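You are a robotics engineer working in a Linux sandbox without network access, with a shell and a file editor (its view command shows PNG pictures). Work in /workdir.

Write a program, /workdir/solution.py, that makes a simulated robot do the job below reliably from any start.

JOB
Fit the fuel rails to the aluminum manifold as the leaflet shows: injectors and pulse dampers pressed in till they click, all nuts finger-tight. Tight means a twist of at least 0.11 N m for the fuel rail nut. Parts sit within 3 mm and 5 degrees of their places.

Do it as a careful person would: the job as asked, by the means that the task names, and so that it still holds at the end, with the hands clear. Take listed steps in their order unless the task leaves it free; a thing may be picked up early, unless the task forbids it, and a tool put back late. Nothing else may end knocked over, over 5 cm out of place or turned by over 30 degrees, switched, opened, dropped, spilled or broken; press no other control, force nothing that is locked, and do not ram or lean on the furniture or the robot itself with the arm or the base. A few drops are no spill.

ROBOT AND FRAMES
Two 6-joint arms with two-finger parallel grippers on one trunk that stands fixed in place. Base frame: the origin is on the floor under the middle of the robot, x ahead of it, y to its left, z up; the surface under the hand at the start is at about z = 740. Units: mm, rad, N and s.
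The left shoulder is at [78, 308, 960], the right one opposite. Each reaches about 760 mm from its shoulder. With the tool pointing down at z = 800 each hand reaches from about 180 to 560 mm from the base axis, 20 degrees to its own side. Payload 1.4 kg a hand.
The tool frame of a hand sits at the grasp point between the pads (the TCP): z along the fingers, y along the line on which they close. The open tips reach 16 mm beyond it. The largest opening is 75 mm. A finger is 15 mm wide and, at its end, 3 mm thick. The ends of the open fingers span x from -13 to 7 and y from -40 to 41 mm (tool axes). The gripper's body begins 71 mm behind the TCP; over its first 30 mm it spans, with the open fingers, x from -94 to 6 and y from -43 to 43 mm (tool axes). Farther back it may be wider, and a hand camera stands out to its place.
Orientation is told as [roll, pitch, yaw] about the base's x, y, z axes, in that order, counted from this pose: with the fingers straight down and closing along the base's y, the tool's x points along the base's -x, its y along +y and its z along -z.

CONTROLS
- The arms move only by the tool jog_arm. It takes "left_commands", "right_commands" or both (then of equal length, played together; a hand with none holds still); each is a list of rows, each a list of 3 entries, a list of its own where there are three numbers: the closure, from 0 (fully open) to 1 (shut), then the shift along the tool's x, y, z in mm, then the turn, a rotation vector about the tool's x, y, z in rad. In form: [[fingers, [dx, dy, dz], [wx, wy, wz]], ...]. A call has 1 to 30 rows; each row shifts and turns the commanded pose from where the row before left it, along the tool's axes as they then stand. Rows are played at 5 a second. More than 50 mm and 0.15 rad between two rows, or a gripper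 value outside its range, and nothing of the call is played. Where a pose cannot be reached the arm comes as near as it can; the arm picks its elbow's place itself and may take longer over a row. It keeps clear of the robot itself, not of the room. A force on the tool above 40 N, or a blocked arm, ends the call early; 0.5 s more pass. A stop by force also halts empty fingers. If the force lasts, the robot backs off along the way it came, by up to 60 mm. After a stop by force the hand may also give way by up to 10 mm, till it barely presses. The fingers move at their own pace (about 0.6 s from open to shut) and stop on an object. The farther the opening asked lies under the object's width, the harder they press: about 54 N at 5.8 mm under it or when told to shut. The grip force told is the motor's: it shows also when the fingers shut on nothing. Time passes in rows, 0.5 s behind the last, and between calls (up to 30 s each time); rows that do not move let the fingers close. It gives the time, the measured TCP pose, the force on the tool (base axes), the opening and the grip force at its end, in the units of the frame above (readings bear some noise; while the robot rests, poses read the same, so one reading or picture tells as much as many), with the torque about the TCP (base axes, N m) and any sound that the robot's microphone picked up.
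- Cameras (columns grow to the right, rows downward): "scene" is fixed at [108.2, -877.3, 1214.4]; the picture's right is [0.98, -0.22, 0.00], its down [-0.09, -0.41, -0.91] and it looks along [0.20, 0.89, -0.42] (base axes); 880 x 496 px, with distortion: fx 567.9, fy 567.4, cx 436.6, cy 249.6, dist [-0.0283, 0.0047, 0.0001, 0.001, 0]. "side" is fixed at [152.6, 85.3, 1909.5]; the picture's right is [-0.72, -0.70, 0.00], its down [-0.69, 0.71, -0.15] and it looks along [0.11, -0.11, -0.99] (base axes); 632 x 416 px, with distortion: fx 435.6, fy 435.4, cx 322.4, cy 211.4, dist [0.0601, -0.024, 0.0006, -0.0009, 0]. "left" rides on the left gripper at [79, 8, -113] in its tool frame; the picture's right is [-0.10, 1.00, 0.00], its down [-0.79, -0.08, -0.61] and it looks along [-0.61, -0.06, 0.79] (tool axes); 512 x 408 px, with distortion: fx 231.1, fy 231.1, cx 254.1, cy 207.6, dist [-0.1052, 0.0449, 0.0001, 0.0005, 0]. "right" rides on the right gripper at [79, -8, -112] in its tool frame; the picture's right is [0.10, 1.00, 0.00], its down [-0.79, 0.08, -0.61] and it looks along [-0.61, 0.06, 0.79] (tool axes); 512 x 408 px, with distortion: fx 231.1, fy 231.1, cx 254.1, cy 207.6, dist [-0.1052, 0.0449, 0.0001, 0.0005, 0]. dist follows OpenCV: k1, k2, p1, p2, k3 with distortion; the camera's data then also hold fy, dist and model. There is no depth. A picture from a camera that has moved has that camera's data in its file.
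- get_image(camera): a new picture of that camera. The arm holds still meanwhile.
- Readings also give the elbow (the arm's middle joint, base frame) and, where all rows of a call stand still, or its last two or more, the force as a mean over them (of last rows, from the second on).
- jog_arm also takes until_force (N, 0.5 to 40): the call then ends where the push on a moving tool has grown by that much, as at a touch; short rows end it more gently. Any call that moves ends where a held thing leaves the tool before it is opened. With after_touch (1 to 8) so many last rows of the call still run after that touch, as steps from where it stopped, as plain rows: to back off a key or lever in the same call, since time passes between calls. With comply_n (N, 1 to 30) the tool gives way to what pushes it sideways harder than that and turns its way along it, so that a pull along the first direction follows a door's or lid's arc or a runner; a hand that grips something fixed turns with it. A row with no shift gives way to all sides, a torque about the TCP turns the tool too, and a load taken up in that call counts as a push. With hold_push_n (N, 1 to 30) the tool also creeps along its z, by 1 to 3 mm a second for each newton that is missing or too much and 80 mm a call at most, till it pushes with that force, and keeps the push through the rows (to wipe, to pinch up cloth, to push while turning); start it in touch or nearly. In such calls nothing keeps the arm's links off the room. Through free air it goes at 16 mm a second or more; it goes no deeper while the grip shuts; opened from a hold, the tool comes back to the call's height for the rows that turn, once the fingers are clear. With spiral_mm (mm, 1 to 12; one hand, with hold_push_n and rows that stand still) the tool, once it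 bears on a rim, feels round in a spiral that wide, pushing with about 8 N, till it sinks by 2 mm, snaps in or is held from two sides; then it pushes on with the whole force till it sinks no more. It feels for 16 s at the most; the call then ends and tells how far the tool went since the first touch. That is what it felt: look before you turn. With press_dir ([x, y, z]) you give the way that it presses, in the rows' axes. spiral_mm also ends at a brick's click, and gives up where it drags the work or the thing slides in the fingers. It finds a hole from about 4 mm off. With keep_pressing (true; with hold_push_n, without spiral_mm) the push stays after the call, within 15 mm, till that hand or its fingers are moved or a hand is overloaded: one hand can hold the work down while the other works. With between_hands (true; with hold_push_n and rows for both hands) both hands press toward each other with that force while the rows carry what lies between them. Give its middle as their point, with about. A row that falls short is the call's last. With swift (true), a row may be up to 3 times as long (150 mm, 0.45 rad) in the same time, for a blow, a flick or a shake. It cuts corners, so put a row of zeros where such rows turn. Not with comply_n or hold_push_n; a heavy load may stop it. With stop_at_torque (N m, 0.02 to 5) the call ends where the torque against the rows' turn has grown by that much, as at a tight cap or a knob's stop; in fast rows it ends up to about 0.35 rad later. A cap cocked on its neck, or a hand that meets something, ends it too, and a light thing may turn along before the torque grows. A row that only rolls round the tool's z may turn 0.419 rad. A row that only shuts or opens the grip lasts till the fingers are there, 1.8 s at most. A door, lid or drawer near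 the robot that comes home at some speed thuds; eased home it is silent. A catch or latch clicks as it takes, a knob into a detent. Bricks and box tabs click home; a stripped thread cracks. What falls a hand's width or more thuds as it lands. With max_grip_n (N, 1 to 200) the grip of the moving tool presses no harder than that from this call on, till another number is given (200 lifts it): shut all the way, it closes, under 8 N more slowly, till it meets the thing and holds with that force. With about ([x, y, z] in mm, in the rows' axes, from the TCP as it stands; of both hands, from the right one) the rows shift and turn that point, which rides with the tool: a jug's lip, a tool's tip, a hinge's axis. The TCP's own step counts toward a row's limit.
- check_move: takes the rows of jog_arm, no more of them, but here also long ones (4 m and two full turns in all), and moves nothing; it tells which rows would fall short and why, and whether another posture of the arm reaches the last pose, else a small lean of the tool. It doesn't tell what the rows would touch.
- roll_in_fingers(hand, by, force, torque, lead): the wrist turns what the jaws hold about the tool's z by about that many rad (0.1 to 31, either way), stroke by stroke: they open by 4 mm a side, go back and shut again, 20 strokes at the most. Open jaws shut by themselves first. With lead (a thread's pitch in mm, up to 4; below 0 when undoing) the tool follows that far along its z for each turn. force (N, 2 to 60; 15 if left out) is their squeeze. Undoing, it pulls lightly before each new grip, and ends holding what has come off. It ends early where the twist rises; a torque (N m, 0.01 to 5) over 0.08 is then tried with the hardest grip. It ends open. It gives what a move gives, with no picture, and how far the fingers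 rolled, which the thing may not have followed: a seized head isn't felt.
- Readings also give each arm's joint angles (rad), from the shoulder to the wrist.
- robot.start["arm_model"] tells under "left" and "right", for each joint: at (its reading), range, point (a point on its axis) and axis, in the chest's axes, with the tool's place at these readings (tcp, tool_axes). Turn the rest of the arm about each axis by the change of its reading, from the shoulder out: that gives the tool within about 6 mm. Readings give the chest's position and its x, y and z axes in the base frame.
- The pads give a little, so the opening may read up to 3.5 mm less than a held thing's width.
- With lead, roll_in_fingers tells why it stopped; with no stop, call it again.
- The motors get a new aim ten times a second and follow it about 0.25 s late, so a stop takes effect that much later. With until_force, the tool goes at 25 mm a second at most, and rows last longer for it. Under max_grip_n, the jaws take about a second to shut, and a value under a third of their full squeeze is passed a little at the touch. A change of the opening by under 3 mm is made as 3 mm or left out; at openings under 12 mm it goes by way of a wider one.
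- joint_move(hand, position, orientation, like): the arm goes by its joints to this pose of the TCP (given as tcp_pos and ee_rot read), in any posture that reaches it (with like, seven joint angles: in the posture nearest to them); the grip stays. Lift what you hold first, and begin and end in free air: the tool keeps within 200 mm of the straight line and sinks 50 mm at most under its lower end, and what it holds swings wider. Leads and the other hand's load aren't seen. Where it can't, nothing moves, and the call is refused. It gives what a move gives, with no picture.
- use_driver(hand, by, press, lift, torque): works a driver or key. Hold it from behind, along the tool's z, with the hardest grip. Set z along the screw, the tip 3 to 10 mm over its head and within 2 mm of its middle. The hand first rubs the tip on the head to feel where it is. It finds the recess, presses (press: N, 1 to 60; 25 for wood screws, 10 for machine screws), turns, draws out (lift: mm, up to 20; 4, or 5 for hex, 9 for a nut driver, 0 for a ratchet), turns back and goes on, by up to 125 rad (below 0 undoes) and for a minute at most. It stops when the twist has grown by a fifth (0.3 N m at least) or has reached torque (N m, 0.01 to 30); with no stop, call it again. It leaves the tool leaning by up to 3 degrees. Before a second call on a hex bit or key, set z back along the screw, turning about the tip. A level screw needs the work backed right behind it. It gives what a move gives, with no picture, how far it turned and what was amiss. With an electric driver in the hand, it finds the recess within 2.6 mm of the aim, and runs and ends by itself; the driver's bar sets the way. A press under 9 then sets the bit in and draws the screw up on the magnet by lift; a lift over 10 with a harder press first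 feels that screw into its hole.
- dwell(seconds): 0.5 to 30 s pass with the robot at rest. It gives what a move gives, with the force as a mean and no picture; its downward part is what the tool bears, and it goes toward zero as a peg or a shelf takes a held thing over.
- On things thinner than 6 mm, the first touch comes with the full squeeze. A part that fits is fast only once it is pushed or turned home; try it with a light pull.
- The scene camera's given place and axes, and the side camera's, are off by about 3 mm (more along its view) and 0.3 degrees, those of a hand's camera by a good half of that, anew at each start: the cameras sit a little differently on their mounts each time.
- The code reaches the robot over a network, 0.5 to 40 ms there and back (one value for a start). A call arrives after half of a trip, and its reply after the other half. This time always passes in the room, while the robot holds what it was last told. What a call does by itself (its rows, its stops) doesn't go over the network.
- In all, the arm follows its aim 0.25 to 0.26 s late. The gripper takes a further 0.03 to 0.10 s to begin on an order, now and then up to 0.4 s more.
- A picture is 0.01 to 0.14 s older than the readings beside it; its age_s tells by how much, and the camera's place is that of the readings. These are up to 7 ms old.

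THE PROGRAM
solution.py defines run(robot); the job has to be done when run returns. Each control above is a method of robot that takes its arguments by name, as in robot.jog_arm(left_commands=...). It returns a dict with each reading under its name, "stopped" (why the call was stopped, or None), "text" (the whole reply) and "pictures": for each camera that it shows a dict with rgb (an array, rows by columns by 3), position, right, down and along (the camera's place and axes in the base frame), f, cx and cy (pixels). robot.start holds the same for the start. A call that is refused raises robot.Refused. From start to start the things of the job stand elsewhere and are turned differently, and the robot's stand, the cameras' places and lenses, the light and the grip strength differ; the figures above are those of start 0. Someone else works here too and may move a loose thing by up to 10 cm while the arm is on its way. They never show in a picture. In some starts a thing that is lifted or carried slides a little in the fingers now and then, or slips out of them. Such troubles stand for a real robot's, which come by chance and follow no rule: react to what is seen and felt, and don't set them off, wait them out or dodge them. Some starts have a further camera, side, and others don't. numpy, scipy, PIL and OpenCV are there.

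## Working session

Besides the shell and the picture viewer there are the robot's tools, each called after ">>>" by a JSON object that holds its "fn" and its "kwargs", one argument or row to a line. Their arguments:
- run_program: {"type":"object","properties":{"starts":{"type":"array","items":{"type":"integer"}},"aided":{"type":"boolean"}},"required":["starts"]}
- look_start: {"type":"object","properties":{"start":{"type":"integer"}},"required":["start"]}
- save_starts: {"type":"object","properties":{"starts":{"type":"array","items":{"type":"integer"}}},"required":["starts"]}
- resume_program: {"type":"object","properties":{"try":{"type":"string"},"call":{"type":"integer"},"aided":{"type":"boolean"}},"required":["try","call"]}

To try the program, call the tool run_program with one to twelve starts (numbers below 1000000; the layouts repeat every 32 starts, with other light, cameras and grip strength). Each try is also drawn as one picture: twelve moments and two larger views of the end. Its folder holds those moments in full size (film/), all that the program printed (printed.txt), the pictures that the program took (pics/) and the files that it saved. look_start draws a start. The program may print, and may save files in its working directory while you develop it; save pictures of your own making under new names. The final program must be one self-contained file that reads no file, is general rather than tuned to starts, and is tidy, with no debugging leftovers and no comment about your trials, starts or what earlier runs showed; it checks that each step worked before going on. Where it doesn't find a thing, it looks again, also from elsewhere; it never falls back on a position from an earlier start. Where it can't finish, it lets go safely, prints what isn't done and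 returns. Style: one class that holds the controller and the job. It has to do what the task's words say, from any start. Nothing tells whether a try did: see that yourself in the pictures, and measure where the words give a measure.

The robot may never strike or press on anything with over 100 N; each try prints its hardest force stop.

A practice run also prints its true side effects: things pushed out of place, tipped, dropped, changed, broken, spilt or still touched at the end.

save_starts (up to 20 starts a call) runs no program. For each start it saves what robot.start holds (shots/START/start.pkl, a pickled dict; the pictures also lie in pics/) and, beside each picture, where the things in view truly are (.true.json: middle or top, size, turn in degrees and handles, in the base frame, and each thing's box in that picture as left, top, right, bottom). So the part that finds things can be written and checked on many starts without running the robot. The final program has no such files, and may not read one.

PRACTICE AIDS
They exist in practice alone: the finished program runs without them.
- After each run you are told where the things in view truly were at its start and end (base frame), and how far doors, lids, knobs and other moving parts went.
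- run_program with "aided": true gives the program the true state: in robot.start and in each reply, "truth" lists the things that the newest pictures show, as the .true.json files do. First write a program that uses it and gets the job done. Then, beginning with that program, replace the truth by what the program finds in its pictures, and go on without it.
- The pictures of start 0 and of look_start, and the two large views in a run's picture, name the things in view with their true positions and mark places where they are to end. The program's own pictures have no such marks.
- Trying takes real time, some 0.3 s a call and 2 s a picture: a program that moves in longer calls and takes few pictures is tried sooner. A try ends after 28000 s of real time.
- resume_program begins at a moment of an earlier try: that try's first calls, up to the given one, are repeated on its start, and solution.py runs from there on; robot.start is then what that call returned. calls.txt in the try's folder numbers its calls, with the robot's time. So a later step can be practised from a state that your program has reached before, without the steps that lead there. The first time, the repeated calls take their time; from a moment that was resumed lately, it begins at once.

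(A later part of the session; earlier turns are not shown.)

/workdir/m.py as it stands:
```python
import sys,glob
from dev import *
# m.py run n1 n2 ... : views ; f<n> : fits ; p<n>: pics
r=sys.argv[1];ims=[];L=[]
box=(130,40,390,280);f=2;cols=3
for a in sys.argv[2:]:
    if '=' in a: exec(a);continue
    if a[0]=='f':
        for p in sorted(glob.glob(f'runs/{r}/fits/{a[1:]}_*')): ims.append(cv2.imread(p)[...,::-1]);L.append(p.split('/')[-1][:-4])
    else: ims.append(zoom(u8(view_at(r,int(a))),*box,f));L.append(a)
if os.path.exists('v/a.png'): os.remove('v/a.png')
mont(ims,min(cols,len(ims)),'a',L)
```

```bash
cd /workdir && sed -n '303,$p' runs/038_start34/out.txt | grep -vE "None >> stops|settle" | sed 's/  */ /g' | cut -c1-190 | head -80
```

```text
 789 #400 anchor 0.64 525 [-0.35 -1.24 0.3 -0.11 -0.02 -0.21]
 789 #400 grasp 7 0.48 113 [-0.12 0.25 0.5 ] [ 0.66 0.08 -0.43]
 794 #404 peck 1 -0.63 [-0.6 -0. 0. ] [-2.14 1.23 -6.8 ] [-1. 0. 3.3]
 794 #404 IN injector 1 [-2.14 1.23 -6.8 ]
 796 #405 down [0.86 2.35 2.95 0.84 0.26 0.12] [-0.7 0.6 3.7]
 800 #409 anchor 0.78 538 [-0.16 0.3 0.41 -0.04 0.13 0.01]
 800 #409 seated injector [0.57 1. 0.99] [-0.02 -0.06 1.82 -0.33 0.09 4.88]
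 800 #409 PRESS l@[331 43] t0 l0 w28.9
 806 #411 anchor 0.69 599 [ 0.13 -0.98 0.19 -0.1 -0.11 0.02]
 814 #418 shut 28.7 28.9 18 [-0.26 0.94 0.76]
 814 #418 yaw 4.9
 815 #419 yaw 0.9
 816 #420 yaw 0.7
 817 #421 press 8.0 1.0 [-0.16 0.23 -1.06 0.14 0.02 -0.09] [-1.2 0.2 4.9]
 819 #422 press 16.0 -0.7 [-1.43 -0.14 -2.81 0.25 0.25 -0.26] [-1.4 0.1 13.3]
 819 #423 jog_arm None >> heard: snap
 820 #423 press 24.0 -3.6 [-1.71 -0.56 -5.71 0.31 0.2 -0.4 ] [-0.5 -1.3 21. ]
 824 #426 DONE injector
 824 #426 PLAN injector [23.47] l@[573 349] t91 l33 w18.5 | l@[268 561] t91 l33 w18.5 | l@[268 561] t91 l35 w29.8 | l@rack[439 366] t0 l57 w29.8 | l@rack[439 366] t0 l24 w16.4 | l@seat[331 1
 832 #430 confirm injector 0.01 [0.11 0.12] [-3.39 -5.6 0.54]
 832 #430 MISHAP fetch the part isn't where it was
 832 #430 PLAN injector [26.64] l@[547 360] t91 l6 w29.8 | l@[460 459] t91 l6 w29.8 | l@[460 459] t91 l41 w29.8 | l@rack[381 366] t0 l50 w29.8 | l@rack[381 366] t0 l24 w16.4 | l@seat[331 133
 837 #432 confirm injector 0.66 [0.67] [ 3.96 -0.84 -0.03]
 837 #432 MISHAP fetch out of reach
 839 #434 PLAN injector [30.91] l@[549 356] t91 l16 w18.6 | l@[268 561] t91 l16 w18.6 | l@[268 561] t91 l35 w29.8 | l@rack[439 366] t0 l57 w29.8 | l@rack[439 366] t0 l24 w16.4 | l@seat[331 1
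 845 #436 confirm injector 0.56 [0.57] [-3.39 0.63 0.09]
 852 #442 shut 17.3 18.6 18 [ 0.03 1.92 -0.51]
 853 #444 grasp 7 0.34 100 [-0.23 -0.03 0.14] [ 1.1 -0.41 -1.2 ]
 853 #444 PLAN 12.3 l@[268 561] t91 l17 w17.3 | l@[268 561] t91 l35 w29.8 | l@rack[439 366] t0 l57 w29.8 | l@rack[439 366] t0 l24 w16.4 | l@seat[331 133] t0 l24 w16.4
 859 #446 grasp 7 0.3 98 [ 0.12 -0. -0.24] [-0.55 0.1 0.07]
 860 #447 down [-0.13 0.65 2.23 -0.18 -0.1 -0.02] [-0.3 1.6 5.5]
 863 #449 PLAN injector [10.6] l@[268 561] t91 l35 w29.8 | l@rack[439 366] t0 l57 w29.8 | l@rack[439 366] t0 l24 w16.4 | l@seat[331 133] t0 l24 w16.4
 867 #451 confirm injector 0.45 [0.5] [-0.19 -2.19 0.72]
 875 #457 shut 29.2 29.8 12 [ 0.41 -1.71 -0.37]
 876 #459 grasp 1 0.55 150 [-0.1 -0.11 -0.16] [ 0.61 1.93 -0.53]
 876 #459 PLAN 6.2 l@rack[439 366] t0 l55 w29.2 | l@rack[439 366] t0 l24 w16.4 | l@seat[331 133] t0 l24 w16.4
 876 #460 jog_arm stopped in row 6 (left hand): the held thing left the tool; the commanded pose is now the measured one >> stopped in row 6 (left hand): the held thing left the tool; the co
 879 #461 MISHAP deliver the part has left the fingers
 882 #463 sweep left 13 12 13
 882 #463 PLAN injector [10.64] l@[263 575] t91 l26 w29.8 | l@rack[381 366] t0 l66 w29.8 | l@rack[381 366] t0 l24 w16.4 | l@seat[331 133] t0 l24 w16.4
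 884 #465 confirm injector 0.18 [0.24] [ 0.89 -0.19 0.07]
 889 #469 shut 15.5 29.8 12 [-0.03 -0.95 -0.85]
 889 #469 MISHAP fetch the fingers didn't meet the part as they should
 896 #473 inspect injector [292.94 561.27 748.79] 0.1 {('injector', 0): 12}
 898 #475 sweep left 13 13 13
 900 #477 inspect injector [301.27 555.34 748.73] 0.14 {('injector', 0): 12}
 900 #477 MISHAP fetch no part is within reach
 902 #479 sweep left 11 11 11
 904 #481 inspect injector [304.2 554.13 748.82] 0.23 {('injector', 0): 12}
 904 #481 PLAN injector [10.81] l@[274 564] t91 l26 w29.8 | l@rack[381 366] t0 l66 w29.8 | l@rack[381 366] t0 l24 w16.4 | l@seat[331 133] t0 l24 w16.4
 910 #483 confirm injector 0.02 [0.04] [ 1.62 -2.76 0.02]
 910 #483 MISHAP fetch the part isn't where it was
 910 #483 PLAN injector [13.9] l@[263 569] t91 l35 w29.8 | l@rack[439 366] t0 l57 w29.8 | l@rack[439 366] t0 l24 w16.4 | l@seat[331 133] t0 l24 w16.4
 913 #485 confirm injector 0.23 [0.31] [-1.88 2.81 0.38]
 913 #485 MISHAP fetch the part isn't where it was
 913 #485 PLAN injector [18.9] l@[261 568] t91 l34 w29.8 | l@rack[439 304] t0 l57 w29.8 | l@rack[439 304] t0 l24 w16.4 | l@seat[331 133] t0 l24 w16.4
 916 #487 confirm injector 0.23 [0.3] [-2.33 -0.33 0.16]
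 921 #491 shut 15.5 29.8 12 [-0.5 0.34 -1.57]
 921 #491 MISHAP fetch the fingers didn't meet the part as they should
 924 #493 PLAN injector [24.18] l@[259 569] t91 l26 w29.8 | l@rack[381 366] t0 l66 w29.8 | l@rack[381 366] t0 l24 w16.4 | l@seat[331 133] t0 l24 w16.4
 926 #495 confirm injector 0.17 [0.23] [-3.36 -6.1 0.23]
 926 #495 MISHAP fetch the part isn't where it was
 926 #495 PLAN injector [28.59] l@[260 564] t91 l26 w29.8 | l@rack[381 366] t0 l66 w29.8 | l@rack[381 366] t0 l24 w16.4 | l@seat[331 133] t0 l24 w16.4
 926 #495 MISHAP fetch the part can't be picked up
 931 #497 sweep left 541 113 131
 934 #499 sweep left 410 87 97
 938 #501 sweep left 313 74 92
 938 #501 PLAN injector [10.4] l@[259 564] t91 l34 w29.8 | l@rack[439 304] t0 l57 w29.8 | l@rack[439 304] t0 l24 w16.4 | l@seat[331 133] t0 l24 w16.4
 941 #503 confirm injector 0.21 [0.28] [-5.11 -0.78 0.11]
 947 #508 shut 15.7 29.8 12 [-0.4 -0.68 -1.72]
 947 #508 MISHAP fetch the fingers didn't meet the part as they should
 955 #512 inspect injector [283.56 548.71 749.05] 0.1 {('injector', 0): 12}
 957 #514 sweep left 13 12 13
 960 #516 inspect injector [297.53 539.77 748.98] 0.15 {('injector', 0): 12}
 960 #516 MISHAP fetch no part is within reach
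 962 #518 sweep left 14 13 14
 964 #520 inspect injector [292.62 542.17 748.83] 0.13 {('injector', 0): 12}
 964 #520 MISHAP fetch no part is within reach
 966 #522 sweep left 13 12 13
 966 #522 PLAN injector [10.6] l@[267 554] t91 l26 w29.8 | l@rack[381 366] t0 l66 w29.8 | l@rack[381 366] t0 l24 w16.4 | l@seat[331 133] t0 l24 w16.4
```

```bash
cd /workdir && python3 m.py 038_start34 "box=(0,0,512,408)" f=1 cols=3 463 465 473 477 481 503
```

```text
(no output)
```

View /workdir/v/a.png

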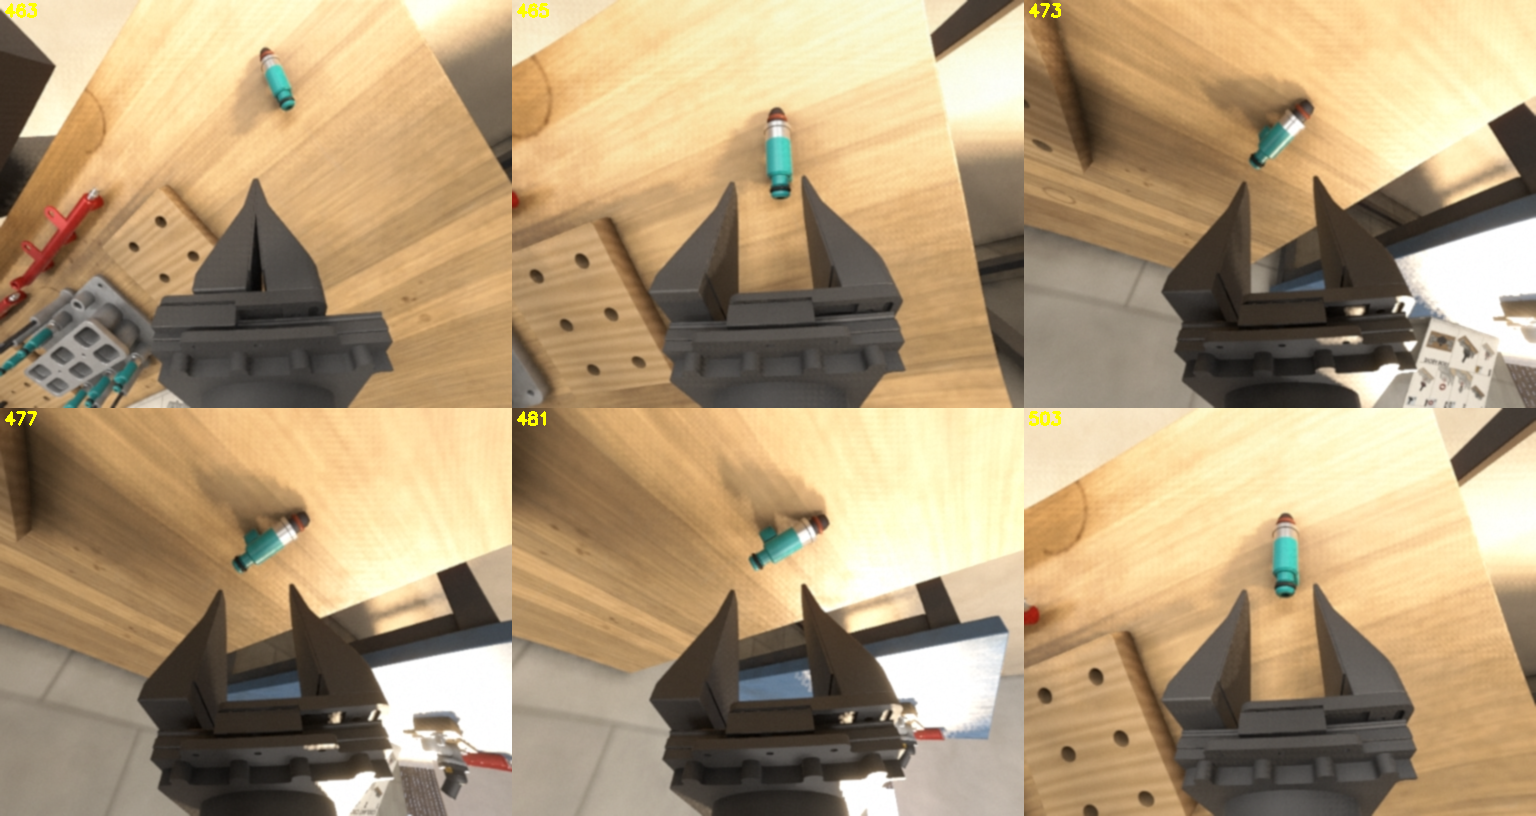

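```bash
cd /workdir && cat src/d_parts.py | sed -n 1,170p
```

```text
# ---------------------------------------------------------------------------
# The things of the job, each with its z axis up as it is fitted and its origin at its foot
# ---------------------------------------------------------------------------

PLATE_FOOT, PLATE_TOP, BOSS_TOP, PORT_TOP, POST_TOP, STUD_TOP = 1.8, 9.8, 31.4, 55.7, 62.0, 110.9
BORES = [(x, y) for x in (66, -66) for y in (-90, 0, 90)]
STUDS = [(x, y) for x in (90, -90) for y in (-45, 45)]
ALONG_X = turn(Y * np.pi / 2)


def mark(radius, height, x=0.0, y=0.0):
    """The dark mouth of a round hole."""
    return rod("hole", radius, height - 0.1, height + 0.05, shift(x, y, 0))


def manifold_shape():
    solids = [slab("alloy", 84, 146, PLATE_FOOT, PLATE_TOP, 14), slab("alloy", 42, 128, PORT_TOP - 7, PORT_TOP, 14)]
    for x, y in BORES:
        port = shift(20 * np.sign(x), y, 0)
        solids += [slab("alloy", 18.5, 32, PLATE_TOP, PORT_TOP - 7, 10, port),
                   slab("hole", 14.7, 27.8, PORT_TOP - 0.1, PORT_TOP + 0.05, 9.6, port),
                   rod("alloy", 12.8, PLATE_TOP, BOSS_TOP, shift(x, y, 0)), mark(7.3, BOSS_TOP, x, y)]
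    for x, y in STUDS:
        at = shift(x, y, 0)
        solids += [rod("alloy", 15, PLATE_FOOT, PLATE_TOP, at), lathe("alloy", [(PLATE_TOP, 12), (21.8, 8.9)], at),
                   rod("alloy", 8.9, PLATE_TOP, POST_TOP, at), rod("black", 3.4, POST_TOP, STUD_TOP - 13.7, at),
                   lathe("black", [(STUD_TOP - 13.7, 3.72), (STUD_TOP - 1.5, 3.72), (STUD_TOP, 2.2)], at),
                   mark(4.13, PLATE_TOP, 66 * np.sign(x), 132 * np.sign(y))]
    return body(solids, 3)


MANIFOLD = manifold_shape()
LEAFLET_LEAN = 0.53
LEAFLET = body([slab("paper", 0.5, 210, 0, 297, place=shift(0, 0, 9) @ turn(LEAFLET_LEAN * Y))], 6)


def wedge(half_width):
    """The room that the leaflet and its stand take, from the foot of its face back."""
    return body([solid("paper", [(x, y, z) for y in (-half_width, half_width)
                                 for x, z in ((-6, 0), (148, 268), (170, 268), (170, 0))])], 999)


def injector_shape():
    plug = [(x, y, z) for x in (6, 20.7) for y in (-6.1, 6.1) for z in (37, 48.6)]
    return body([lathe("black", [(0, 3.7), (3.2, 5.8), (14.4, 5.8)]),
                 lathe("seal", [(6.4, 5.8), (7.2, 6.9), (9.1, 6.9), (9.9, 5.8)]),
                 rod("steel", 9.3, 14.4, 17.2), rod("steel", 8.2, 17.2, 25.4),
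                 lathe("teal", [(25.4, 8.2), (48.5, 8.2), (49.5, 7.2)]), rod("teal", 5.2, 49.5, 56),
                 lathe("black", [(55.9, 6.0), (56.8, 6.9), (58.8, 6.9), (59.7, 6.0)]),
                 lathe("teal", [(59.7, 6.4), (62, 6.4), (64, 4.5)]), solid("teal", plug)], 1.5)


def spacer_shape():
    return body([lathe("black", [(0, 7.1), (0.6, 7.6), (36.4, 7.6), (37, 7.1)]),
                 mark(4.2, 37), rod("hole", 4.2, -0.05, 0.1)], 1.5)


def rail_shape():
    axis = shift(0, 0, 22.7) @ ALONG_X
    solids = [rod("red", 8.25, -107.7, 132.2, axis), rod("red", 8.6, 28, 41.8, shift(118, 0, 0)),
              rod("steel", 3.0, -128.5, -107.7, axis, 12)]
    solids += [lathe("red", [(0, 9.2), (1.2, 10.1), (14, 10.1), (17, 7)], shift(x, 0, 0)) for x in (-90, 0, 90)]
    for x in (-45, 45):
        eye, root = rod("red", 10.8, 28.3, 30.9, shift(x, -24, 0)), slab("red", 10.8, 1, 28.3, 30.9, 0, shift(x, -2, 0))
        solids += [solid("red", np.vstack([eye.corners, root.corners])), mark(4.4, 30.9, x, -24)]
    return body(solids, 2.5)


def nut_shape(sides=6, radius=7.55):
    return body([lathe("brass", [(0, 8.1), (1.3, 8.1), (3.2, 6.5)]),
                 lathe("brass", [(1, radius), (10, radius), (10.8, radius - 0.8)], sides=sides),
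                 mark(3.3, 10.8), rod("hole", 3.3, -0.05, 0.1)], 1.0)


ROUND_NUT = nut_shape(24, 7.1)


def damper_shape():
    return body([lathe("brass", [(0, 3), (1.3, 4.1), (9.9, 4.1)]),
                 lathe("brass", [(9.9, 12.7), (11.2, 15), (17.5, 15.2), (23.9, 14.8), (27, 12.2)])], 1.5)


PLAY = 9.0  # how much wider than the part the fingers usually stand as they come and go


def inside_pad(points):
    """How far inside the outline of a finger's face these points lie, in the tool's axes."""
    x, z = points[..., 0], points[..., 2]
    return np.minimum.reduce([FINGER[0, 0] - z, FINGER[0, 1] - x, z + 60,
                              0.8 * (x - np.interp(-z, -FINGER[:, 0], FINGER[:, 2]))])


def pinches(shape, tools, give=0.45):
    """Of these tool poses in a part's axes, those that pinch it well: centred on it, with their widths and demerits."""
    found, surface = [], shape.points[shape.paints != PAINT["hole"]]
    for T in tools:
        points = apply(inverse(T), surface)
        depth = inside_pad(points)
        if depth.max() < 2.4 or points[np.abs(points[:, 1]) < 45, 2].min() < -55:
            continue
        faces, contacts = [], []
        for way in (-1, 1):
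            out = way * points[:, 1]
            faces.append(out[depth > -1.2].max())
            contacts.append(np.flatnonzero((depth > 0) & (out > faces[-1] - give)))
        if min(map(len, contacts)) < 1:
            continue
        spots = [points[rows][:, ::2] for rows in contacts]
        lengths = [np.hypot(*np.ptp(s, axis=0)) for s in spots]
        hold = min(depth[rows].max() for rows in contacts)
        askew = np.maximum(spots[0].min(0), spots[1].min(0)) - np.minimum(spots[0].max(0), spots[1].max(0))
        if hold > 2.4 and askew.max() < 0.3 and sum(faces) < 66:
            found.append((T @ shift(0, (faces[1] - faces[0]) / 2, 0), sum(faces),
                          14 / hold ** 2 + 4 / (min(lengths) + 2) + 0.002 * np.hypot(*spots[0].mean(0) - [0, 6]) ** 2))
    tools, widths, demerits = zip(*found) if found else (np.zeros((0, 4, 4)), (), ())
    return Record(tools=np.array(tools), widths=np.array(widths), demerits=np.array(demerits),
                  plays=np.full(len(widths), PLAY))


def grasps_of(shape, lines, leans, give=0.45):
    """The usual grasps. Each line is a frame whose y is a way to close through its origin; the tool leans about it."""
    bites = (-2, 0, 2), (0, 0, 7), (1, 0, 11)
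    return pinches(shape, [line @ spin(1, lean) @ FINGERS_DOWN @ shift(np.negative(bite))
                           for line, lean, bite in itertools.product(lines, np.radians(leans), bites)], give)


def kind_of(name, shape, paint, rests, area, lines, leans, balls, twins=(np.eye(4),), pinched=None, give=0.45):
    """A kind of part; twins leave it alike.

    Each rest is a way in its own axes that may point up as it lies, a toll, and the tilt from which it falls into it.
    """
    painted, pinched = body([s for s in shape.solids if s.paint == PAINT[paint]], 99), pinched or shape
    points = np.random.default_rng(0).uniform(painted.corners.min(0), painted.corners.max(0), (6000, 3))
    depth = clearance(points, [(painted, np.eye(4))])
    return Record(name=name, shape=shape, paint=paint, area=area, round=len(twins) > 1, twins=np.array(twins),
                  rests=[Record(up=unit(up), toll=toll, tilt=tilt) for up, toll, tilt in rests], balls=np.array(balls, float),
                  spots=points[(depth < -0.5) & (depth > -2)][:90], pinched=pinched, give=give,
                  grasps=grasps_of(pinched, lines, leans, give))


SPINS = spin(2, np.radians(np.arange(0, 360, 15)))
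LEANS = sorted({way * lean for lean in (0, 12, 24, 33, 40, 45, 50, 57, 66, 78, 90) for way in (-1, 1)})
ALL_ROUND = sorted({half + lean for lean in LEANS for half in (0, 180)} - {270})


def part_kinds():
    tube = [shift(x, 0, 22.7) @ spin(0, np.radians(tilt)) @ half for x in (-68, -20, 0, 20, 68)
            for tilt in range(-48, 49, 8) for half in SPINS[::12]]
    return {kind.name: kind for kind in [
        kind_of("injector", injector_shape(), "teal", [((-0.16, side, -0.02), 0, 0) for side in (1, -1)], 550,
                [shift(0, 0, z) @ T for z in (30, 42.8) for T in SPINS], LEANS,
                [(0, 0, z, 8) for z in range(8, 60, 8)] + [(14, 0, 43, 8)]),
        kind_of("spacer", spacer_shape(), "black", [(Z, 0, 0), (X, 5, 0)], 300,
                [shift(0, 0, z) for z in (18.5, 28)], LEANS, [(0, 0, z, 7.6) for z in (7.6, 15, 22, 29.4)],
                [*SPINS, *(turn(np.pi * X, 18.5 * Z) @ SPINS)]),
        kind_of("rail", rail_shape(), "red", [(Z, 0, 0)], 3000, tube, (-40, -28, -14, 0, 14, 28, 40),
                [(x, 0, 22.7, 9) for x in range(-122, 130, 13)] + [(x, 0, 10, 10) for x in (-90, 0, 90)]
                + [(x, -26, 29.6, 9) for x in (-45, 45)] + [(118, 0, 34, 9)]),
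        kind_of("nut", nut_shape(), "brass", [(Z, 0, 0.6), (-Z, 0, 0), (Y - 0.16 * Z, 2, 0.35)], 150,
                [shift(0, 0, z) for z in (3.5, 7.3, 9.5)], ALL_ROUND, [(0, 0, 5.4, 8)], SPINS, ROUND_NUT, 1.1),
        kind_of("damper", damper_shape(), "brass", [(Z, 6, 0), (-Z, 0, 0), (X, 3, 0.17)], 600,
                [shift(0, 0, 17.5)], ALL_ROUND, [(0, 0, 17, 15), (0, 0, 4, 4)], SPINS)]}


def turning_grasp(lean):
    """A grasp on a nut's flats from above, with the fingertips just over its flange."""
    T = spin(1, lean) @ FINGERS_DOWN
    rim = apply(T, [(x, 0, z) for z, x in (*FINGER[2::-1, :2], *FINGER[:3, ::2])])
```

```bash
cd /workdir && sed -n 130,225p src/e_finder.py; cat src/f_plan.py
```

```text
    found = []
    for T in np.array(rests) @ shift(centre):
        T[:2, 3] = 0
        upright = kind.round and abs(T[2, 2]) > 0.9
        poses = shift(on_level(view, patch.middle, T[2, 3])[0] * [1, 1, 0]) @ SPINS[:1 if upright else None] @ T
        marks = overlap(poses)
        spread = np.sqrt(kind.spots.var(0).sum()) * (0.6 if kind.name == "rail" else 0.2)
        peaks = [k for k in np.argsort(-marks) if marks[k] >= max(marks[k - 1], marks[(k + 1) % len(marks)])]
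        found += [climb(overlap, poses[k:k + 1], (spread, spread, 0.15)) for k in peaks[:3]]
    found.sort(key=lambda item: -item[0])
    return [T @ shift(-centre) for mark, T in found[:most] if mark > max(0.3, 0.75 * found[0][0])]


def evidence(view, pixels, scene):
    """How well a scene explains these pixels, as a log likelihood.

    Each paint gets a colour of its own, shaded by its slope. A bore in the brass of its first thing has to be dark.
    """
    _, paint, owner, normal = cast(view.pose[:3, 3], rays_of(view, pixels), [*scene, *in_sight(view)])
    tint, root = np.log(sample(view.image, pixels[None])[0] + 10), np.linalg.cholesky(TINT_METRIC + GREY / 0.2 ** 2)
    total = 0.0
    for index in np.unique(paint):
        rows = paint == index
        A = np.vstack([np.c_[np.ones(rows.sum()), normal[rows] - normal[rows].mean(0)], np.eye(4) * 2])
        b = np.vstack([(tint[rows] - TINTS[index] + TINTS[PAINT["wood"]] - view.wood) @ root, np.zeros((4, 3))])
        total -= 25 * np.log1p(((A @ np.linalg.lstsq(A, b, rcond=None)[0] - b) ** 2).sum(1)).sum() / len(pixels)
    bore, brass = (tint[(owner == 0) & (paint == PAINT[name])].mean(1) for name in ("hole", "brass"))
    if len(bore) > 3 and len(brass):
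        darkness = np.clip(np.median(brass) - np.median(bore), 0, 0.6) - 0.25
        total += (4 + 10 * abs(scene[0][1][2, 2])) * darkness * min(16 * len(bore) / len(brass), 1)
    return total


def guise(kind, T):
    """What a resting part is, and which way up it lies."""
    return kind.name, round(T[2, 2])


def best_rest(view, patch, tries, scene, support):
    """Fits each try (a kind and a resting pose) and gives the fit that explains the patch best, or None.

    Support tells how much earlier pictures speak for each guise; the fit bears it on, with this picture added.
    """
    fits = []
    for kind, T in tries:
        found = fit([view], kind.shape, T, resting_prior(T), scene, (round(2 + 3 * patch.scale), 4, 3, 2), most=200)
        found.visible, painted = paint_shown(view, kind, found.pose, scene)
        found.kind, found.merit = kind, found.score * painted
        base = np.r_[apply(found.pose, kind.shape.middle)[:2], apply(found.pose, kind.shape.corners)[:, 2].min()]
        rests = base[2] < BENCH + 8 or clearance(base[None], scene)[0] < 5
        if rests and found.visible > 0.25 and found.count > 8 and found.merit > (0.35 if kind.paint == "black" else 0.1):
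            fits.append(found)
    if not fits:
        return None
    corners = np.vstack([patch.pixels, *[project(view, apply(f.pose, f.kind.shape.corners)) for f in fits]])
    low, high = np.maximum(corners.min(0) - 3, 0), np.minimum(corners.max(0) + 3, view.size - 1)
    step = max(1.0, np.sqrt(np.prod(high - low) / 2500))
    window = np.stack(np.meshgrid(*[np.arange(a, b, step) for a, b in zip(low, high)]), -1).reshape(-1, 2)
    for found in fits:
        found.guise = guise(found.kind, found.pose)
        found.evidence = evidence(view, window, [(found.kind.shape, found.pose), *scene]) + 6 * np.log(found.merit + 0.05)
        if found.kind.paint == "brass":
            found.evidence = (found.evidence * min(patch.scale, 1.0) ** 2 + 0.6 * (found.guise[1] + support.get(found.guise, 0)))
    fits.sort(key=lambda found: found.evidence)
    fits[-1].support = {found.guise: max(found.evidence - fits[-1].evidence + SURE, 0) for found in fits}
    return fits[-1]


def spot_manifold(view):
    """A rough pose of the manifold: where the picture, seen from above, shows a grey top with six dark ports."""
    xs, ys = np.arange(200, 800, 4.0), np.arange(-400, 400, 4.0)
    grid = np.stack([*np.meshgrid(xs, ys, indexing="ij"), np.full((len(xs), len(ys)), BENCH + PORT_TOP)], -1)
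    tint = np.log(sample(view.image, project(view, grid)) + 10)
    light, warmth = tint.mean(2), np.clip(tint[..., 0] - tint[..., 2], 0, 0.4)
    patch, found = np.stack(np.meshgrid(*[np.arange(-34, 35) * 4.0] * 2, indexing="ij"), -1), []
    for yaw in np.radians(np.arange(-48, 49, 6)):
        x, y = np.moveaxis(np.abs(patch @ turn(yaw * Z)[:2, :2]), -1, 0)
        top = (x < 41) & (y < 128)
        ports = (np.abs(x - 20) < 14) & ((y < 27) | (np.abs(y - 90) < 27))

        def mean(image, mask):
            return cv2.filter2D(image, -1, (mask / mask.sum()).astype(np.float32))

        spread = np.sqrt(np.maximum(mean(light ** 2, top) - mean(light, top) ** 2, 0) + 0.01)
        marks = (mean(light, top & ~ports) - mean(light, ports)) / (2 * spread) - 1.5 * mean(warmth, top)
        i, j = np.unravel_index(marks.argmax(), marks.shape)
        found.append((marks[i, j], shift(xs[i], ys[j], BENCH) @ turn(yaw * Z)))
    return max(found, key=lambda item: item[0])[1]


def find_board(views, board, manifold):
    """The pose of a board, by its dark holes; None where it isn't seen."""
    T = manifold @ shift(*board.usual, 0)
    views = sorted(views, key=lambda view: -well_placed(view.pose, apply(T, board.shape.corners)).sum())[:5]
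    ring = SPINS[::6, :3, 0]


# ---------------------------------------------------------------------------
# Planning: the cheapest chain of grasps and set-downs that takes a part to its seat
# ---------------------------------------------------------------------------

STAND_OFF = 30.0  # how far back along the fingers the hand comes from
HOVER = 12.0      # how high a part hangs over the mouth of its place
NUT_GAP = 28.0    # the opening of the fingers as they swing back round a nut


def site(T, depth=0.0, toll=0.0, anchor=None, shunned=(), width=None, tipped=()):
    """A pose in which a part can be taken or left, with the width across which it is best held there.

    Shunned lists the arms and tool poses that failed there. From the tipped poses, the part falls into this one.
    """
    return Record(pose=T, depth=depth, toll=toll, anchor=anchor, shunned=shunned, width=width, tipped=tipped)


def strain(arm, angles):
    """The demerit of postures near a joint's limit or with the elbow nearly straight."""
    return 1.5 * np.exp(-np.maximum(slack(arm, angles), 0) / 0.06) + 2 * np.maximum(-0.6 - angles[..., 2], 0)


def approach_poses(tools, depth):
    """For each grasping tool pose: itself, the stand-off behind it, and two on its way up."""
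    rises = np.zeros((2, len(tools), 4, 4))
    rises[..., 2, 3] = np.multiply.outer([0.5, 1.0], depth + HOVER + 4)
    return np.stack([tools, tools @ shift(0, 0, -STAND_OFF), *(tools + rises)])


def joined(*tables):
    """Records of arrays, end to end."""
    return Record(**{name: np.concatenate([getattr(table, name) for table in tables]) for name in vars(tables[0])})


def picked(table, rows):
    return Record(**{name: column[rows] for name, column in vars(table).items()})


def makeshift_grasps(arms, part, depth, scene, random, count=40000):
    """Tables of grasps, drawn at random, that reach a part in an awkward place."""
    kind, draw = part.kind, random.uniform
    long = int(kind.name != "rail") * 2
    low, high = kind.shape.corners[:, long].min(), kind.shape.corners[:, long].max()
    lines = spin(long, draw(-np.pi, np.pi, count))
    lines[:, :3, 3] = 22.7 * Z if kind.name == "rail" else 0
    lines[:, long, 3] = draw(low + 2, high - 2, count)
    if kind.name != "rail" and abs(part.pose[2, 2]) < 0.9:
        lines[::5] = shift(0, 0, (low + high) / 2) @ spin(0, np.pi / 2)
    bites = np.tile(np.eye(4), (count, 1, 1))
    bites[:, 0, 3], bites[:, 2, 3] = draw(-4, 5, count), np.minimum(draw(-13, -3, count), draw(-13, 3, count))
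    tools = lines @ spin(1, draw(-np.pi, np.pi, count)) @ FINGERS_DOWN @ bites
    return [grasps for arm in arms for grasps in refined_grasps(arm, part, tools, depth, scene, random)]


def refined_grasps(arm, part, tools, depth, scene, random):
    """Yields the best of these grasps for an arm, then the best of some near them, and so on."""
    for spread in (1.0, 0.6, 0.4, 0.0):
        axes = part.pose[2, :3] @ tools[:, :3, :3]
        tools = tools[(axes[:, 2] < -0.38) & (np.abs(axes[:, 1]) < 0.7)]
        tools = tools[slack(arm, readings_for(arm, part.pose @ tools, sag=False)) > 0]
        grasps = pinches(part.kind.pinched, tools[:1500], part.kind.give)
        grasps.plays = np.minimum(random.uniform(4.5, 11, len(grasps.plays)), WIDEST - grasps.widths)
        angles = readings_for(arm, approach_poses(part.pose @ grasps.tools, np.full(len(grasps.plays), depth)))
        able = (slack(arm, angles) > 0).all(0)
        if not able.any():
            return
        grasps, angles = picked(grasps, able), angles[:, able]
        gap = room_for(arm, angles, scene, grasps.widths + grasps.plays, horizon=8).min(0)
        grasps.demerits += 1 + 12 / grasps.plays + 3 * (part.pose[2, :3] @ grasps.tools[:, :3, :3])[:, 1] ** 2
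        best = picked(grasps, np.argsort(grasps.demerits + crowding(gap, 99) + strain(arm, angles).max(0))[:12])
        yield best
        tools = np.repeat(best.tools, 60, axis=0)
        for axis in range(3):
            tools = tools @ spin(axis, random.normal(0, 0.07 * spread, len(tools)))
        tools[:, :3, 3] += random.normal(0, 2 * spread, (len(tools), 3))
        tools = random.permutation(tools)


def likeliest(sight, touches, reach, doubt):
    """The level shift at which a hole most likely is, after it wasn't found within reach of these touches.

    A picture tells least along its line of sight, and shows a held part a little too near.
    """
    ahead = unit(sight * [1, 1, 0])
    along, across = np.mgrid[-7:7:0.2, -5:5:0.2].reshape(2, -1)
    spots = np.outer(along, ahead) + np.outer(across, np.cross(Z, ahead))
    belief = (6 * doubt ** 2 + ((along + 0.7 * sight @ ahead) / (0.8 + sight @ ahead)) ** 2 + (across / 0.8) ** 2) ** -4
    for touch in touches:
        belief *= 1 - 0.8 * np.exp(-((spots - touch) ** 2).sum(1) / reach ** 2)
    return spots[belief.argmax()]


def crowding(gap, leeway):
    """The demerit of a narrow gap; leeway is how much of the usual margin may be given up."""
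    return np.where(gap + leeway > 0.3, 1.5 * np.exp(np.minimum(-gap, 0) / 2) + 2 * np.maximum(-gap, 0), np.inf)


def free_to_turn(arm, tools, scene):
    """In which of these poses the hand has room to turn a nut, to let go of it and to draw back."""
    angles = readings_for(arm, np.array([shift(0, 0, up) @ tools for up in (0, 25)]))
    free = (slack(arm, angles) > 0.035).all(0) & (angles[0, ..., 2] > -1.05)
    if free.any():
        free[free] = room_for(arm, angles[0, free], scene, NUT_GAP, horizon=4) > 1
    return free, angles[0]


def possible_holds(arms, kind, sites, grasps, free):
    """All ways of holding the part at each site that an arm can reach with the hand above the bench.

    The fingers close nearly level, but for the grasps that are marked as free.
    """
    poses = (np.array([T for s in sites for T in (s.pose, *s.tipped)])[:, None] @ kind.twins).reshape(-1, 4, 4)
    owner, variant = np.repeat([(k, n) for k, s in enumerate(sites) for n in range(1 + len(s.tipped))], len(kind.twins), 0).T
    ups = poses[:, 2, :3]
    slope = 0.78 if kind.name == "rail" else 0.02 if kind.round else 0.3
    slope = np.where(owner < 2, max(slope, 0.14), slope)
    rows, grasp = np.nonzero((ups @ grasps[:, :3, 2].T < -0.38)
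                             & (np.abs(ups @ grasps[:, :3, 1].T) < np.maximum(slope[:, None], 0.7 * free)))
    tools = poses[rows] @ grasps[grasp]
    edge = HAND_BALLS[np.abs(HAND_BALLS[:, 0] + 20) > 10]
    above = (tools[:, 2, ::2] @ edge[:, :3:2].T - edge[:, 3]).min(1) + tools[:, 2, 3] > BENCH + 0.5 - 4.5 * free[grasp]
    rows, grasp, tools = rows[above], grasp[above], tools[above]
    found = []
    for index, arm in enumerate(arms):
        angles = readings_for(arm, tools, sag=False)
        able = slack(arm, angles) > 0
        found.append((rows[able], grasp[able], np.full(able.sum(), index), strain(arm, angles[able]), angles[able, 2]))
    rows, grasp, arm, cost, elbow = map(np.concatenate, zip(*found))
    return Record(poses=poses, rows=rows, site=owner[rows], tipped=variant[rows] > 0, grasp=grasp, arm=arm, cost=cost,
                  elbow=elbow)


def plan_moves(arms, kind, sites, scene, more=(), held=None, leeway=0.0):
    """The cheapest way from sites[0] to sites[1], as a cost and a list of holds that take and leave in turn.

    More grasps than the usual may be given. With held, an arm's index, the way begins in that hand, in the last grasp.
    Leeway is how much of the usual margin the hand may give up where it takes the part.
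    """
    table = joined(kind.grasps, *more)
    grasps, widths, demerits = table.tools, table.widths, table.demerits
    h = possible_holds(arms, kind, sites, grasps, np.arange(len(grasps)) >= len(kind.grasps.tools))
    hold, depth = h.grasp * len(arms) + h.arm, np.array([s.depth for s in sites])[h.site]
    cost = h.cost + 1.5 + demerits[h.grasp] + np.array([s.toll for s in sites])[h.site] / 2 + 1.0 * h.tipped
    if sites[1].width:
        cost += 4.0 * (h.site == 1) * (np.abs(widths[h.grasp] - sites[1].width) > 0.4)
    if kind.name == "nut":
        cost += (h.site == 1) * 16 / np.bincount(hold, h.site == 1)[hold].clip(1)
    cost += (h.site == 1) * (16.0 if kind.name in ("nut", "damper") else 8.0) * np.maximum(-0.55 - h.elbow, 0)
    for index in (0, 1):
        for arm, tool in sites[index].shunned:
            rows = np.flatnonzero((h.site == index) & (h.arm == (arm is arms[1])))
            unlike = (((h.poses[h.rows[rows]] @ grasps[h.grasp[rows]] - tool)[:, :3] * [1, 1, 1, 0.02]) ** 2).sum((1, 2))
            cost[rows] += 3.0 * np.exp(-unlike / 0.3)
    present, held = (None, False) if held is None else ((len(grasps) - 1) * len(arms) + held, True)
    if held:
        cost[(h.site == 0) | ((h.grasp == len(grasps) - 1) & (hold != present))] = np.inf
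    checked = np.isinf(cost)

    def distances(source, may_hold, may_stand, first_hold=None):
        to_site, to_hold = np.full(len(sites), np.inf), np.full(len(grasps) * len(arms), np.inf)
        if first_hold is None:
            to_site[source] = 0
        else:
            to_hold[first_hold] = 0
        for _ in range(5):
            np.minimum.at(to_hold, hold, np.where(may_hold, to_site[h.site] + cost, np.inf))
            np.minimum.at(to_site, h.site, np.where(may_stand, to_hold[hold] + cost, np.inf))
        return to_site, to_hold

    while True:
        out_site, out_hold = distances(0, (h.site != 1) & ~h.tipped, True, present)
        back_site, back_hold = distances(1, h.site != 0, ~h.tipped)
        if np.isinf(out_site[1]):
            return np.inf, []
        taking, leaving = np.where(h.tipped, np.inf, cost + back_hold[hold]), cost + back_site[h.site]
        chain = [] if held else [np.argmin(np.where(h.site == 0, taking, np.inf))]
        while len(chain) < 1 or len(chain) % 2 != held or h.site[chain[-1]] != 1:
            if len(chain) % 2 != held:
                chain.append(np.argmin(np.where(hold == (hold[chain[-1]] if chain else present), leaving, np.inf)))
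            else:
                chain.append(np.argmin(np.where(h.site == h.site[chain[-1]], taking, np.inf)))
        if checked[chain].all():
            return out_site[1], [Record(arm=arms[h.arm[k]], site=sites[h.site[k]], pose=h.poses[h.rows[k]],
                                        grasp=grasps[h.grasp[k]], width=widths[h.grasp[k]],
                                        play=table.plays[h.grasp[k]], tipped=h.tipped[k]) for k in chain]
        through = np.where(checked, np.inf, np.minimum(out_site[h.site] + taking, out_hold[hold] + leaving))
        batch = np.union1d(np.argsort(through)[:120], chain)
        batch = batch[~checked[batch]]
        checked[batch] = True
        for index, arm in enumerate(arms):
            rows = batch[h.arm[batch] == index]
            angles = readings_for(arm, approach_poses(h.poses[h.rows[rows]] @ grasps[h.grasp[rows]], depth[rows]))
            able = (slack(arm, angles) > 0).all(0)
            turned = able & (h.site[rows] == 1) & (kind.name == "nut")
            if turned.any():
                tools = h.poses[h.rows[rows[turned]]] @ spin(2, np.array([[-0.32], [0.32]])) @ grasps[h.grasp[rows[turned]]]
                able[turned] = free_to_turn(arm, tools, scene)[0].all(0)
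            cost[rows[~able]] = np.inf
            rows, angles = rows[able], angles[:, able]
            if len(rows):
                gap = room_for(arm, angles, scene, (widths + table.plays)[h.grasp[rows]], horizon=8).min(0)
                given = np.where(h.site[rows] == 0, leeway, (hold[rows] == present) * np.where(h.site[rows] == 1, 1.8, 4.0))
                cost[rows] += crowding(gap, given) + 0.3 * strain(arm, angles[1:]).max(0)
                middle = apply(sites[0].pose, kind.shape.middle)
                sights = (true_frames(arm, angles[1])[:, 6] @ arm.mount)[:, :3, 3] - middle
                hidden = cast(middle, unit(sights), scene)[0] < np.linalg.norm(sights, axis=1)
                cost[rows] += 6.0 * hidden * (h.site[rows] == 0)
```

```bash
cd /workdir && sed -n '/CHECKPOINT/,$p' runs/038_start41/out.txt | grep -vE "None >> stops|settle" | sed 's/  */ /g' | cut -c1-150 | head -90; grep -A20 PARTS runs/038_start41/out.txt | grep injector; grep -E "misses|manifold" runs/038_start41/out.txt | tail -2
```

```text
 164 #80 CHECKPOINT 80 bearings
 164 #80 PLAN injector [11.46 11.22 11.22] l@[621 524] t91 l51 w29.8 | l@rack[480 376] t0 l40 w29.8 | l@rack[480 376] t0 l57 w28.9 | l@seat[620 -38] t
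 180 #84 confirm injector 0.46 [0.55 0.35] [-1.13 -1.55 -1.38]
 189 #91 shut 29.0 29.8 12 [-1.27 -3.26 0.23]
 190 #93 grasp 7 0.33 62 [ 0.18 -0.16 -0.48] [-1.03 0.56 1.52]
 190 #93 PLAN 6.8 l@rack[480 376] t0 l41 w29.0 | l@rack[480 376] t0 l57 w28.9 | l@seat[620 -38] t0 l57 w28.9
 200 #96 anchor 0.59 99 [-1.45 -1.45 -1.33 -0. 0.02 0.05]
 200 #96 grasp 7 0.32 78 [-0.62 -0.06 0.37] [-0.63 2.54 0.01]
 205 #100 peck 1 -0.99 [0. 0. 0.] [ 0.16 0.35 -5.57] [-1.1 0.3 3.1]
 205 #100 IN injector 1 [ 0.16 0.35 -5.57]
 206 #101 down [ 1.03 -0.22 0.93 0.34 -0.43 0.05] [-2.1 -0.4 2.8]
 208 #103 PLAN injector [14.14 4.29 13.73] l@[479 374] t0 l57 w28.9 | l@seat[620 -38] t0 l57 w28.9
 218 #107 confirm injector 0.31 [0.43 0.19] [ 0.44 -0.81 0.97]
 227 #113 shut 29.2 28.9 18 [0.21 1.56 1.06]
 228 #115 grasp 7 0.33 151 [ 0.37 -0.02 1.22] [-0.54 1.99 0.88]
 228 #115 PLAN 2.4 l@seat[620 -38] t0 l55 w29.2
 235 #117 anchor 0.57 343 [-0.31 0.83 0.97 0.07 -0.1 -0.01]
 235 #117 grasp 7 0.3 104 [ 0.51 -0.13 -1.18] [ 0.42 -0.54 -0.58]
 240 #121 peck 1 -0.32 [-0.6 -0. 0. ] [ 0.81 -0.49 -3.09] [-7. 6.1 1.9]
 241 #122 deeper [-0.31 -0.44 -6.12] [-1.3 0.2 3.9]
 241 #122 IN injector 1 [-0.31 -0.45 -6.12]
 242 #123 down [-1.61 -0.22 4. 0.18 0.24 -0.33] [ 0. -1.1 2.9]
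 254 #128 anchor 0.75 459 [-0.3 -0.14 1.34 0.07 -0.16 -0.02]
 254 #128 seated injector [0.57 1. 0.97] [-0.13 0.16 1.8 0.34 -0.12 7.54]
 254 #128 PRESS r@[620 -38] t0 l45 w28.9
 266 #131 anchor 0.74 395 [-0.03 0.47 -0.68 -0.18 0.06 -0.19]
 275 #138 shut 28.5 28.9 18 [-3.61 -0.55 0.35]
 275 #138 yaw 7.5
 277 #139 yaw 0.2
 277 #139 yaw 0.2
 278 #140 press 8.0 -0.7 [-0.93 -1.09 -1.37 -0.05 0.2 -0.04] [-2.9 -1.3 7.1]
 279 #141 press 16.0 -3.0 [-3.17 1.04 -3.65 -0.35 0.59 0.35] [-8.7 -3.9 17.7]
 279 #142 jog_arm stopped in row 4 (right hand): the arm was blocked; the commanded pose is now the measured one >> heard: snapstopped in row 4 (right
 284 #145 DONE injector
 284 #145 PLAN injector [10.9 10.66] l@[501 452] t91 l41 w29.8 | l@rack[480 376] t0 l50 w29.8 | l@rack[480 376] t0 l45 w28.9 | l@seat[620 52] t0 l45 w
 298 #150 confirm injector 0.45 [0.49 0.41] [ 0.42 -3.6 -2.29]
 307 #157 shut 28.3 29.8 12 [-4.3 3.51 0.2 ]
 308 #159 grasp 7 0.46 91 [-0.06 0.01 1.14] [0.21 0.89 0.45]
 308 #159 PLAN 6.2 l@rack[480 376] t0 l51 w28.3 | l@rack[480 376] t0 l45 w28.9 | l@seat[620 52] t0 l45 w28.9
 322 #162 anchor 0.52 96 [-2.01 -4.31 -1.64 0.01 0.01 -0.18]
 322 #162 grasp 7 0.31 92 [-0.19 -0.06 0.11] [-0.4 -0.19 -0.37]
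 327 #166 peck 1 -0.96 [-0.2 0. 0. ] [ 1.35 1.82 -3.56] [-1. 1. 2.8]
 328 #167 deeper [ 1.46 1.01 -5.35] [-0.8 0.1 2.4]
 328 #167 IN injector 1 [-0.49 1.71 -5.35]
 329 #168 down [ 2.04 0.68 8.04 0.27 -0.29 -0.61] [-8.6 -4.8 3.9]
 332 #170 PLAN injector [11.19 3.71] l@[479 372] t0 l45 w28.9 | l@seat[620 52] t0 l45 w28.9
 341 #174 confirm injector 0.44 [0.55 0.34] [1.95 3.75 0.28]
 352 #181 shut 28.5 28.9 18 [-2.07 -3.14 -2.92]
 353 #183 grasp 7 0.35 143 [ 1.24 -0.05 1.05] [0.83 2.02 0.08]
 353 #183 PLAN 1.5 l@seat[620 52] t0 l43 w28.3
 361 #186 anchor 0.65 399 [-1.51 -2.26 0.34 0.02 -0.02 -0.35]
 361 #186 grasp 0 0.56 126 [-0.11 0.04 0.62] [ 0.07 -0.21 0.02]
 368 #191 peck 1 -0.45 [-0.6 0. 0. ] [ 1.96 -2.2 2.51] [-6.7 3.8 1.2]
 376 #197 peck 2 -0.45 [-1.88 1.1 0. ] [1.86 0.41 5.22] [-2.7 1.7 1.3]
 382 #202 peck 3 -0.45 [-2.9 0.97 0. ] [-2.48 1.15 1.08] [-5.9 3.8 1.3]
 390 #208 peck 4 -0.45 [-2.28 0.68 0. ] [-0.81 0.14 2.45] [-6.5 2.6 -0.1]
 397 #213 peck 5 -0.45 [-1.44 0.45 0. ] [-1.64 0.81 1.28] [-7.3 4.2 0.7]
 398 #214 MISHAP deliver the part doesn't go into its place
 399 #215 PLAN 4.5 l@seat[620 52] t0 l43 w28.3
 400 #217 anchor 0.66 398 [-0.6 -0.23 0.48 -0.06 -0. -0.09]
 400 #217 grasp 0 0.56 126 [-0.13 0.03 0.18] [-0.35 -0.09 -0.46]
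 407 #222 peck 1 -0.45 [-0.6 -0. 0. ] [ 2.02 -1.49 2.14] [-5.7 3.5 0.3]
 415 #228 peck 2 -0.45 [-2.11 0.74 0. ] [ 1.37 -1.14 4.24] [-6.8 3.4 0.4]
 423 #234 peck 3 -0.45 [-3.03 1.13 0. ] [-1.58 -0.12 0.57] [-3.7 2.1 0.7]
 431 #240 peck 4 -0.45 [-1.89 1.36 0. ] [ 0.7 -0.34 3.46] [ 2.1 -1.5 2.3]
 440 #246 peck 5 -0.45 [-2.63 1.86 0. ] [-0.67 -0.29 4.96] [-7.1 5.4 0.6]
 448 #252 peck 6 -0.45 [-5.02 1.41 0. ] [-3.81 0.2 3. ] [-3.3 1.4 2.2]
 456 #258 peck 7 -0.45 [-1.9 2.38 0. ] [-0.45 0.71 4.08] [-7.3 4.3 1. ]
 458 #259 MISHAP deliver the part doesn't go into its place
 459 #260 PLAN 7.5 l@seat[620 52] t0 l43 w28.3
 460 #262 anchor 0.66 386 [-1.95 -2.55 0.83 -0. 0.03 -0.4 ]
 460 #262 grasp 7 0.52 126 [ 0.34 -0.03 -0.7 ] [0.58 0.01 0.86]
 468 #267 peck 1 -0.44 [-0.6 0. 0. ] [ 1.03 -1. 2.98] [ 0.1 -1. 2.3]
 476 #273 peck 2 -0.44 [-2.01 0.5 0. ] [ 0.97 -0.51 5.77] [-0.8 -0.6 1.6]
 484 #279 peck 3 -0.44 [-2.94 0.67 0. ] [-1.44 -0.6 3.18] [-3.3 0.1 2. ]
 493 #285 peck 4 -0.44 [-2.33 1.42 0. ] [-0.27 -1.37 4.86] [-2.4 1.3 1.3]
 501 #291 peck 5 -0.44 [-4.23 1.61 0. ] [-0.47 -1.28 7.55] [0.1 0.5 2.4]
 510 #297 peck 6 -0.44 [-4.79 1.89 0. ] [-1.51 -0.08 6.78] [ 1.1 -0.3 1.9]
 518 #303 peck 7 -0.44 [-5.57 1.76 0. ] [-3.87 0.7 3.51] [-2.5 1.9 1. ]
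 526 #309 peck 8 -0.44 [-1.91 2.7 0. ] [ 1.67 -0.2 6.55] [-0.6 -0.9 1.7]
 535 #315 peck 9 -0.44 [-2.48 2.85 0. ] [-0.4 1.11 5.39] [ 0.7 -1.3 1.6]
 536 #316 MISHAP deliver the part doesn't go into its place
 537 #317 PLAN 9.6 l@rack[596 376] t0 l43 w28.3 | l@rack[596 376] t0 l45 w29.2 | l@seat[620 52] t0 l45 w29.2
 555 #327 gone injector [497.84 374.69 761.06]
 555 #327 inspect injector [501.75 374.37 793.33] 0.1 {('injector', 1): 6}
 558 #329 inspect injector [549.24 434.24 748.76] 0.12 {('injector', 0): 12}
 558 #329 PLAN injector [14.23] l@[423 423] t91 l47 w29.8 | l@rack[480 314] t0 l45 w29.8 | l@rack[480 314] t0 l45 w29.2 | l@seat[620 52] t0 l45 w29.2
 566 #333 confirm injector 0.47 [0.52 0.41] [-1.87 0.31 -0.48]
 577 #340 shut 29.0 29.8 12 [-8.34 -1.77 5.54]
 578 #342 grasp 7 0.36 87 [-0. -0.24 -0.48] [-0.59 -0.61 0.52]
  injector [397. 403. 748.] up -0.0 m 0.65 w 0.59 
  injector [636. 241. 749.] up -0.0 m 0.66 w 0.61 
  injector [707. 457. 748.] up -0.0 m 0.65 w 0.45 
  injector [594. 505. 749.] up -0.0 m 0.56 w 0.41 
  injector [664. 310. 749.] up -0.0 m 0.59 w 0.43 
  injector [480. 477. 749.] up -0.0 m 0.62 w 0.48
 164 #80 PLAN injector [11.46 11.22 11.22] l@[621 524] t91 l51 w29.8 | l@rack[480 376] t0 l40 w29.8 | l@rack[480 376] t0 l57 w28.9 | l@seat[620 -38] t0 l57 w28.9
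  92 #41    misses [0.65 0.38 0.86 0.35 0.47 0.4  0.67 0.37 0.34]
  94 #43    misses [0.68 0.42 1.   0.33 0.41 0.34 0.7  0.4  0.26 0.35]
```

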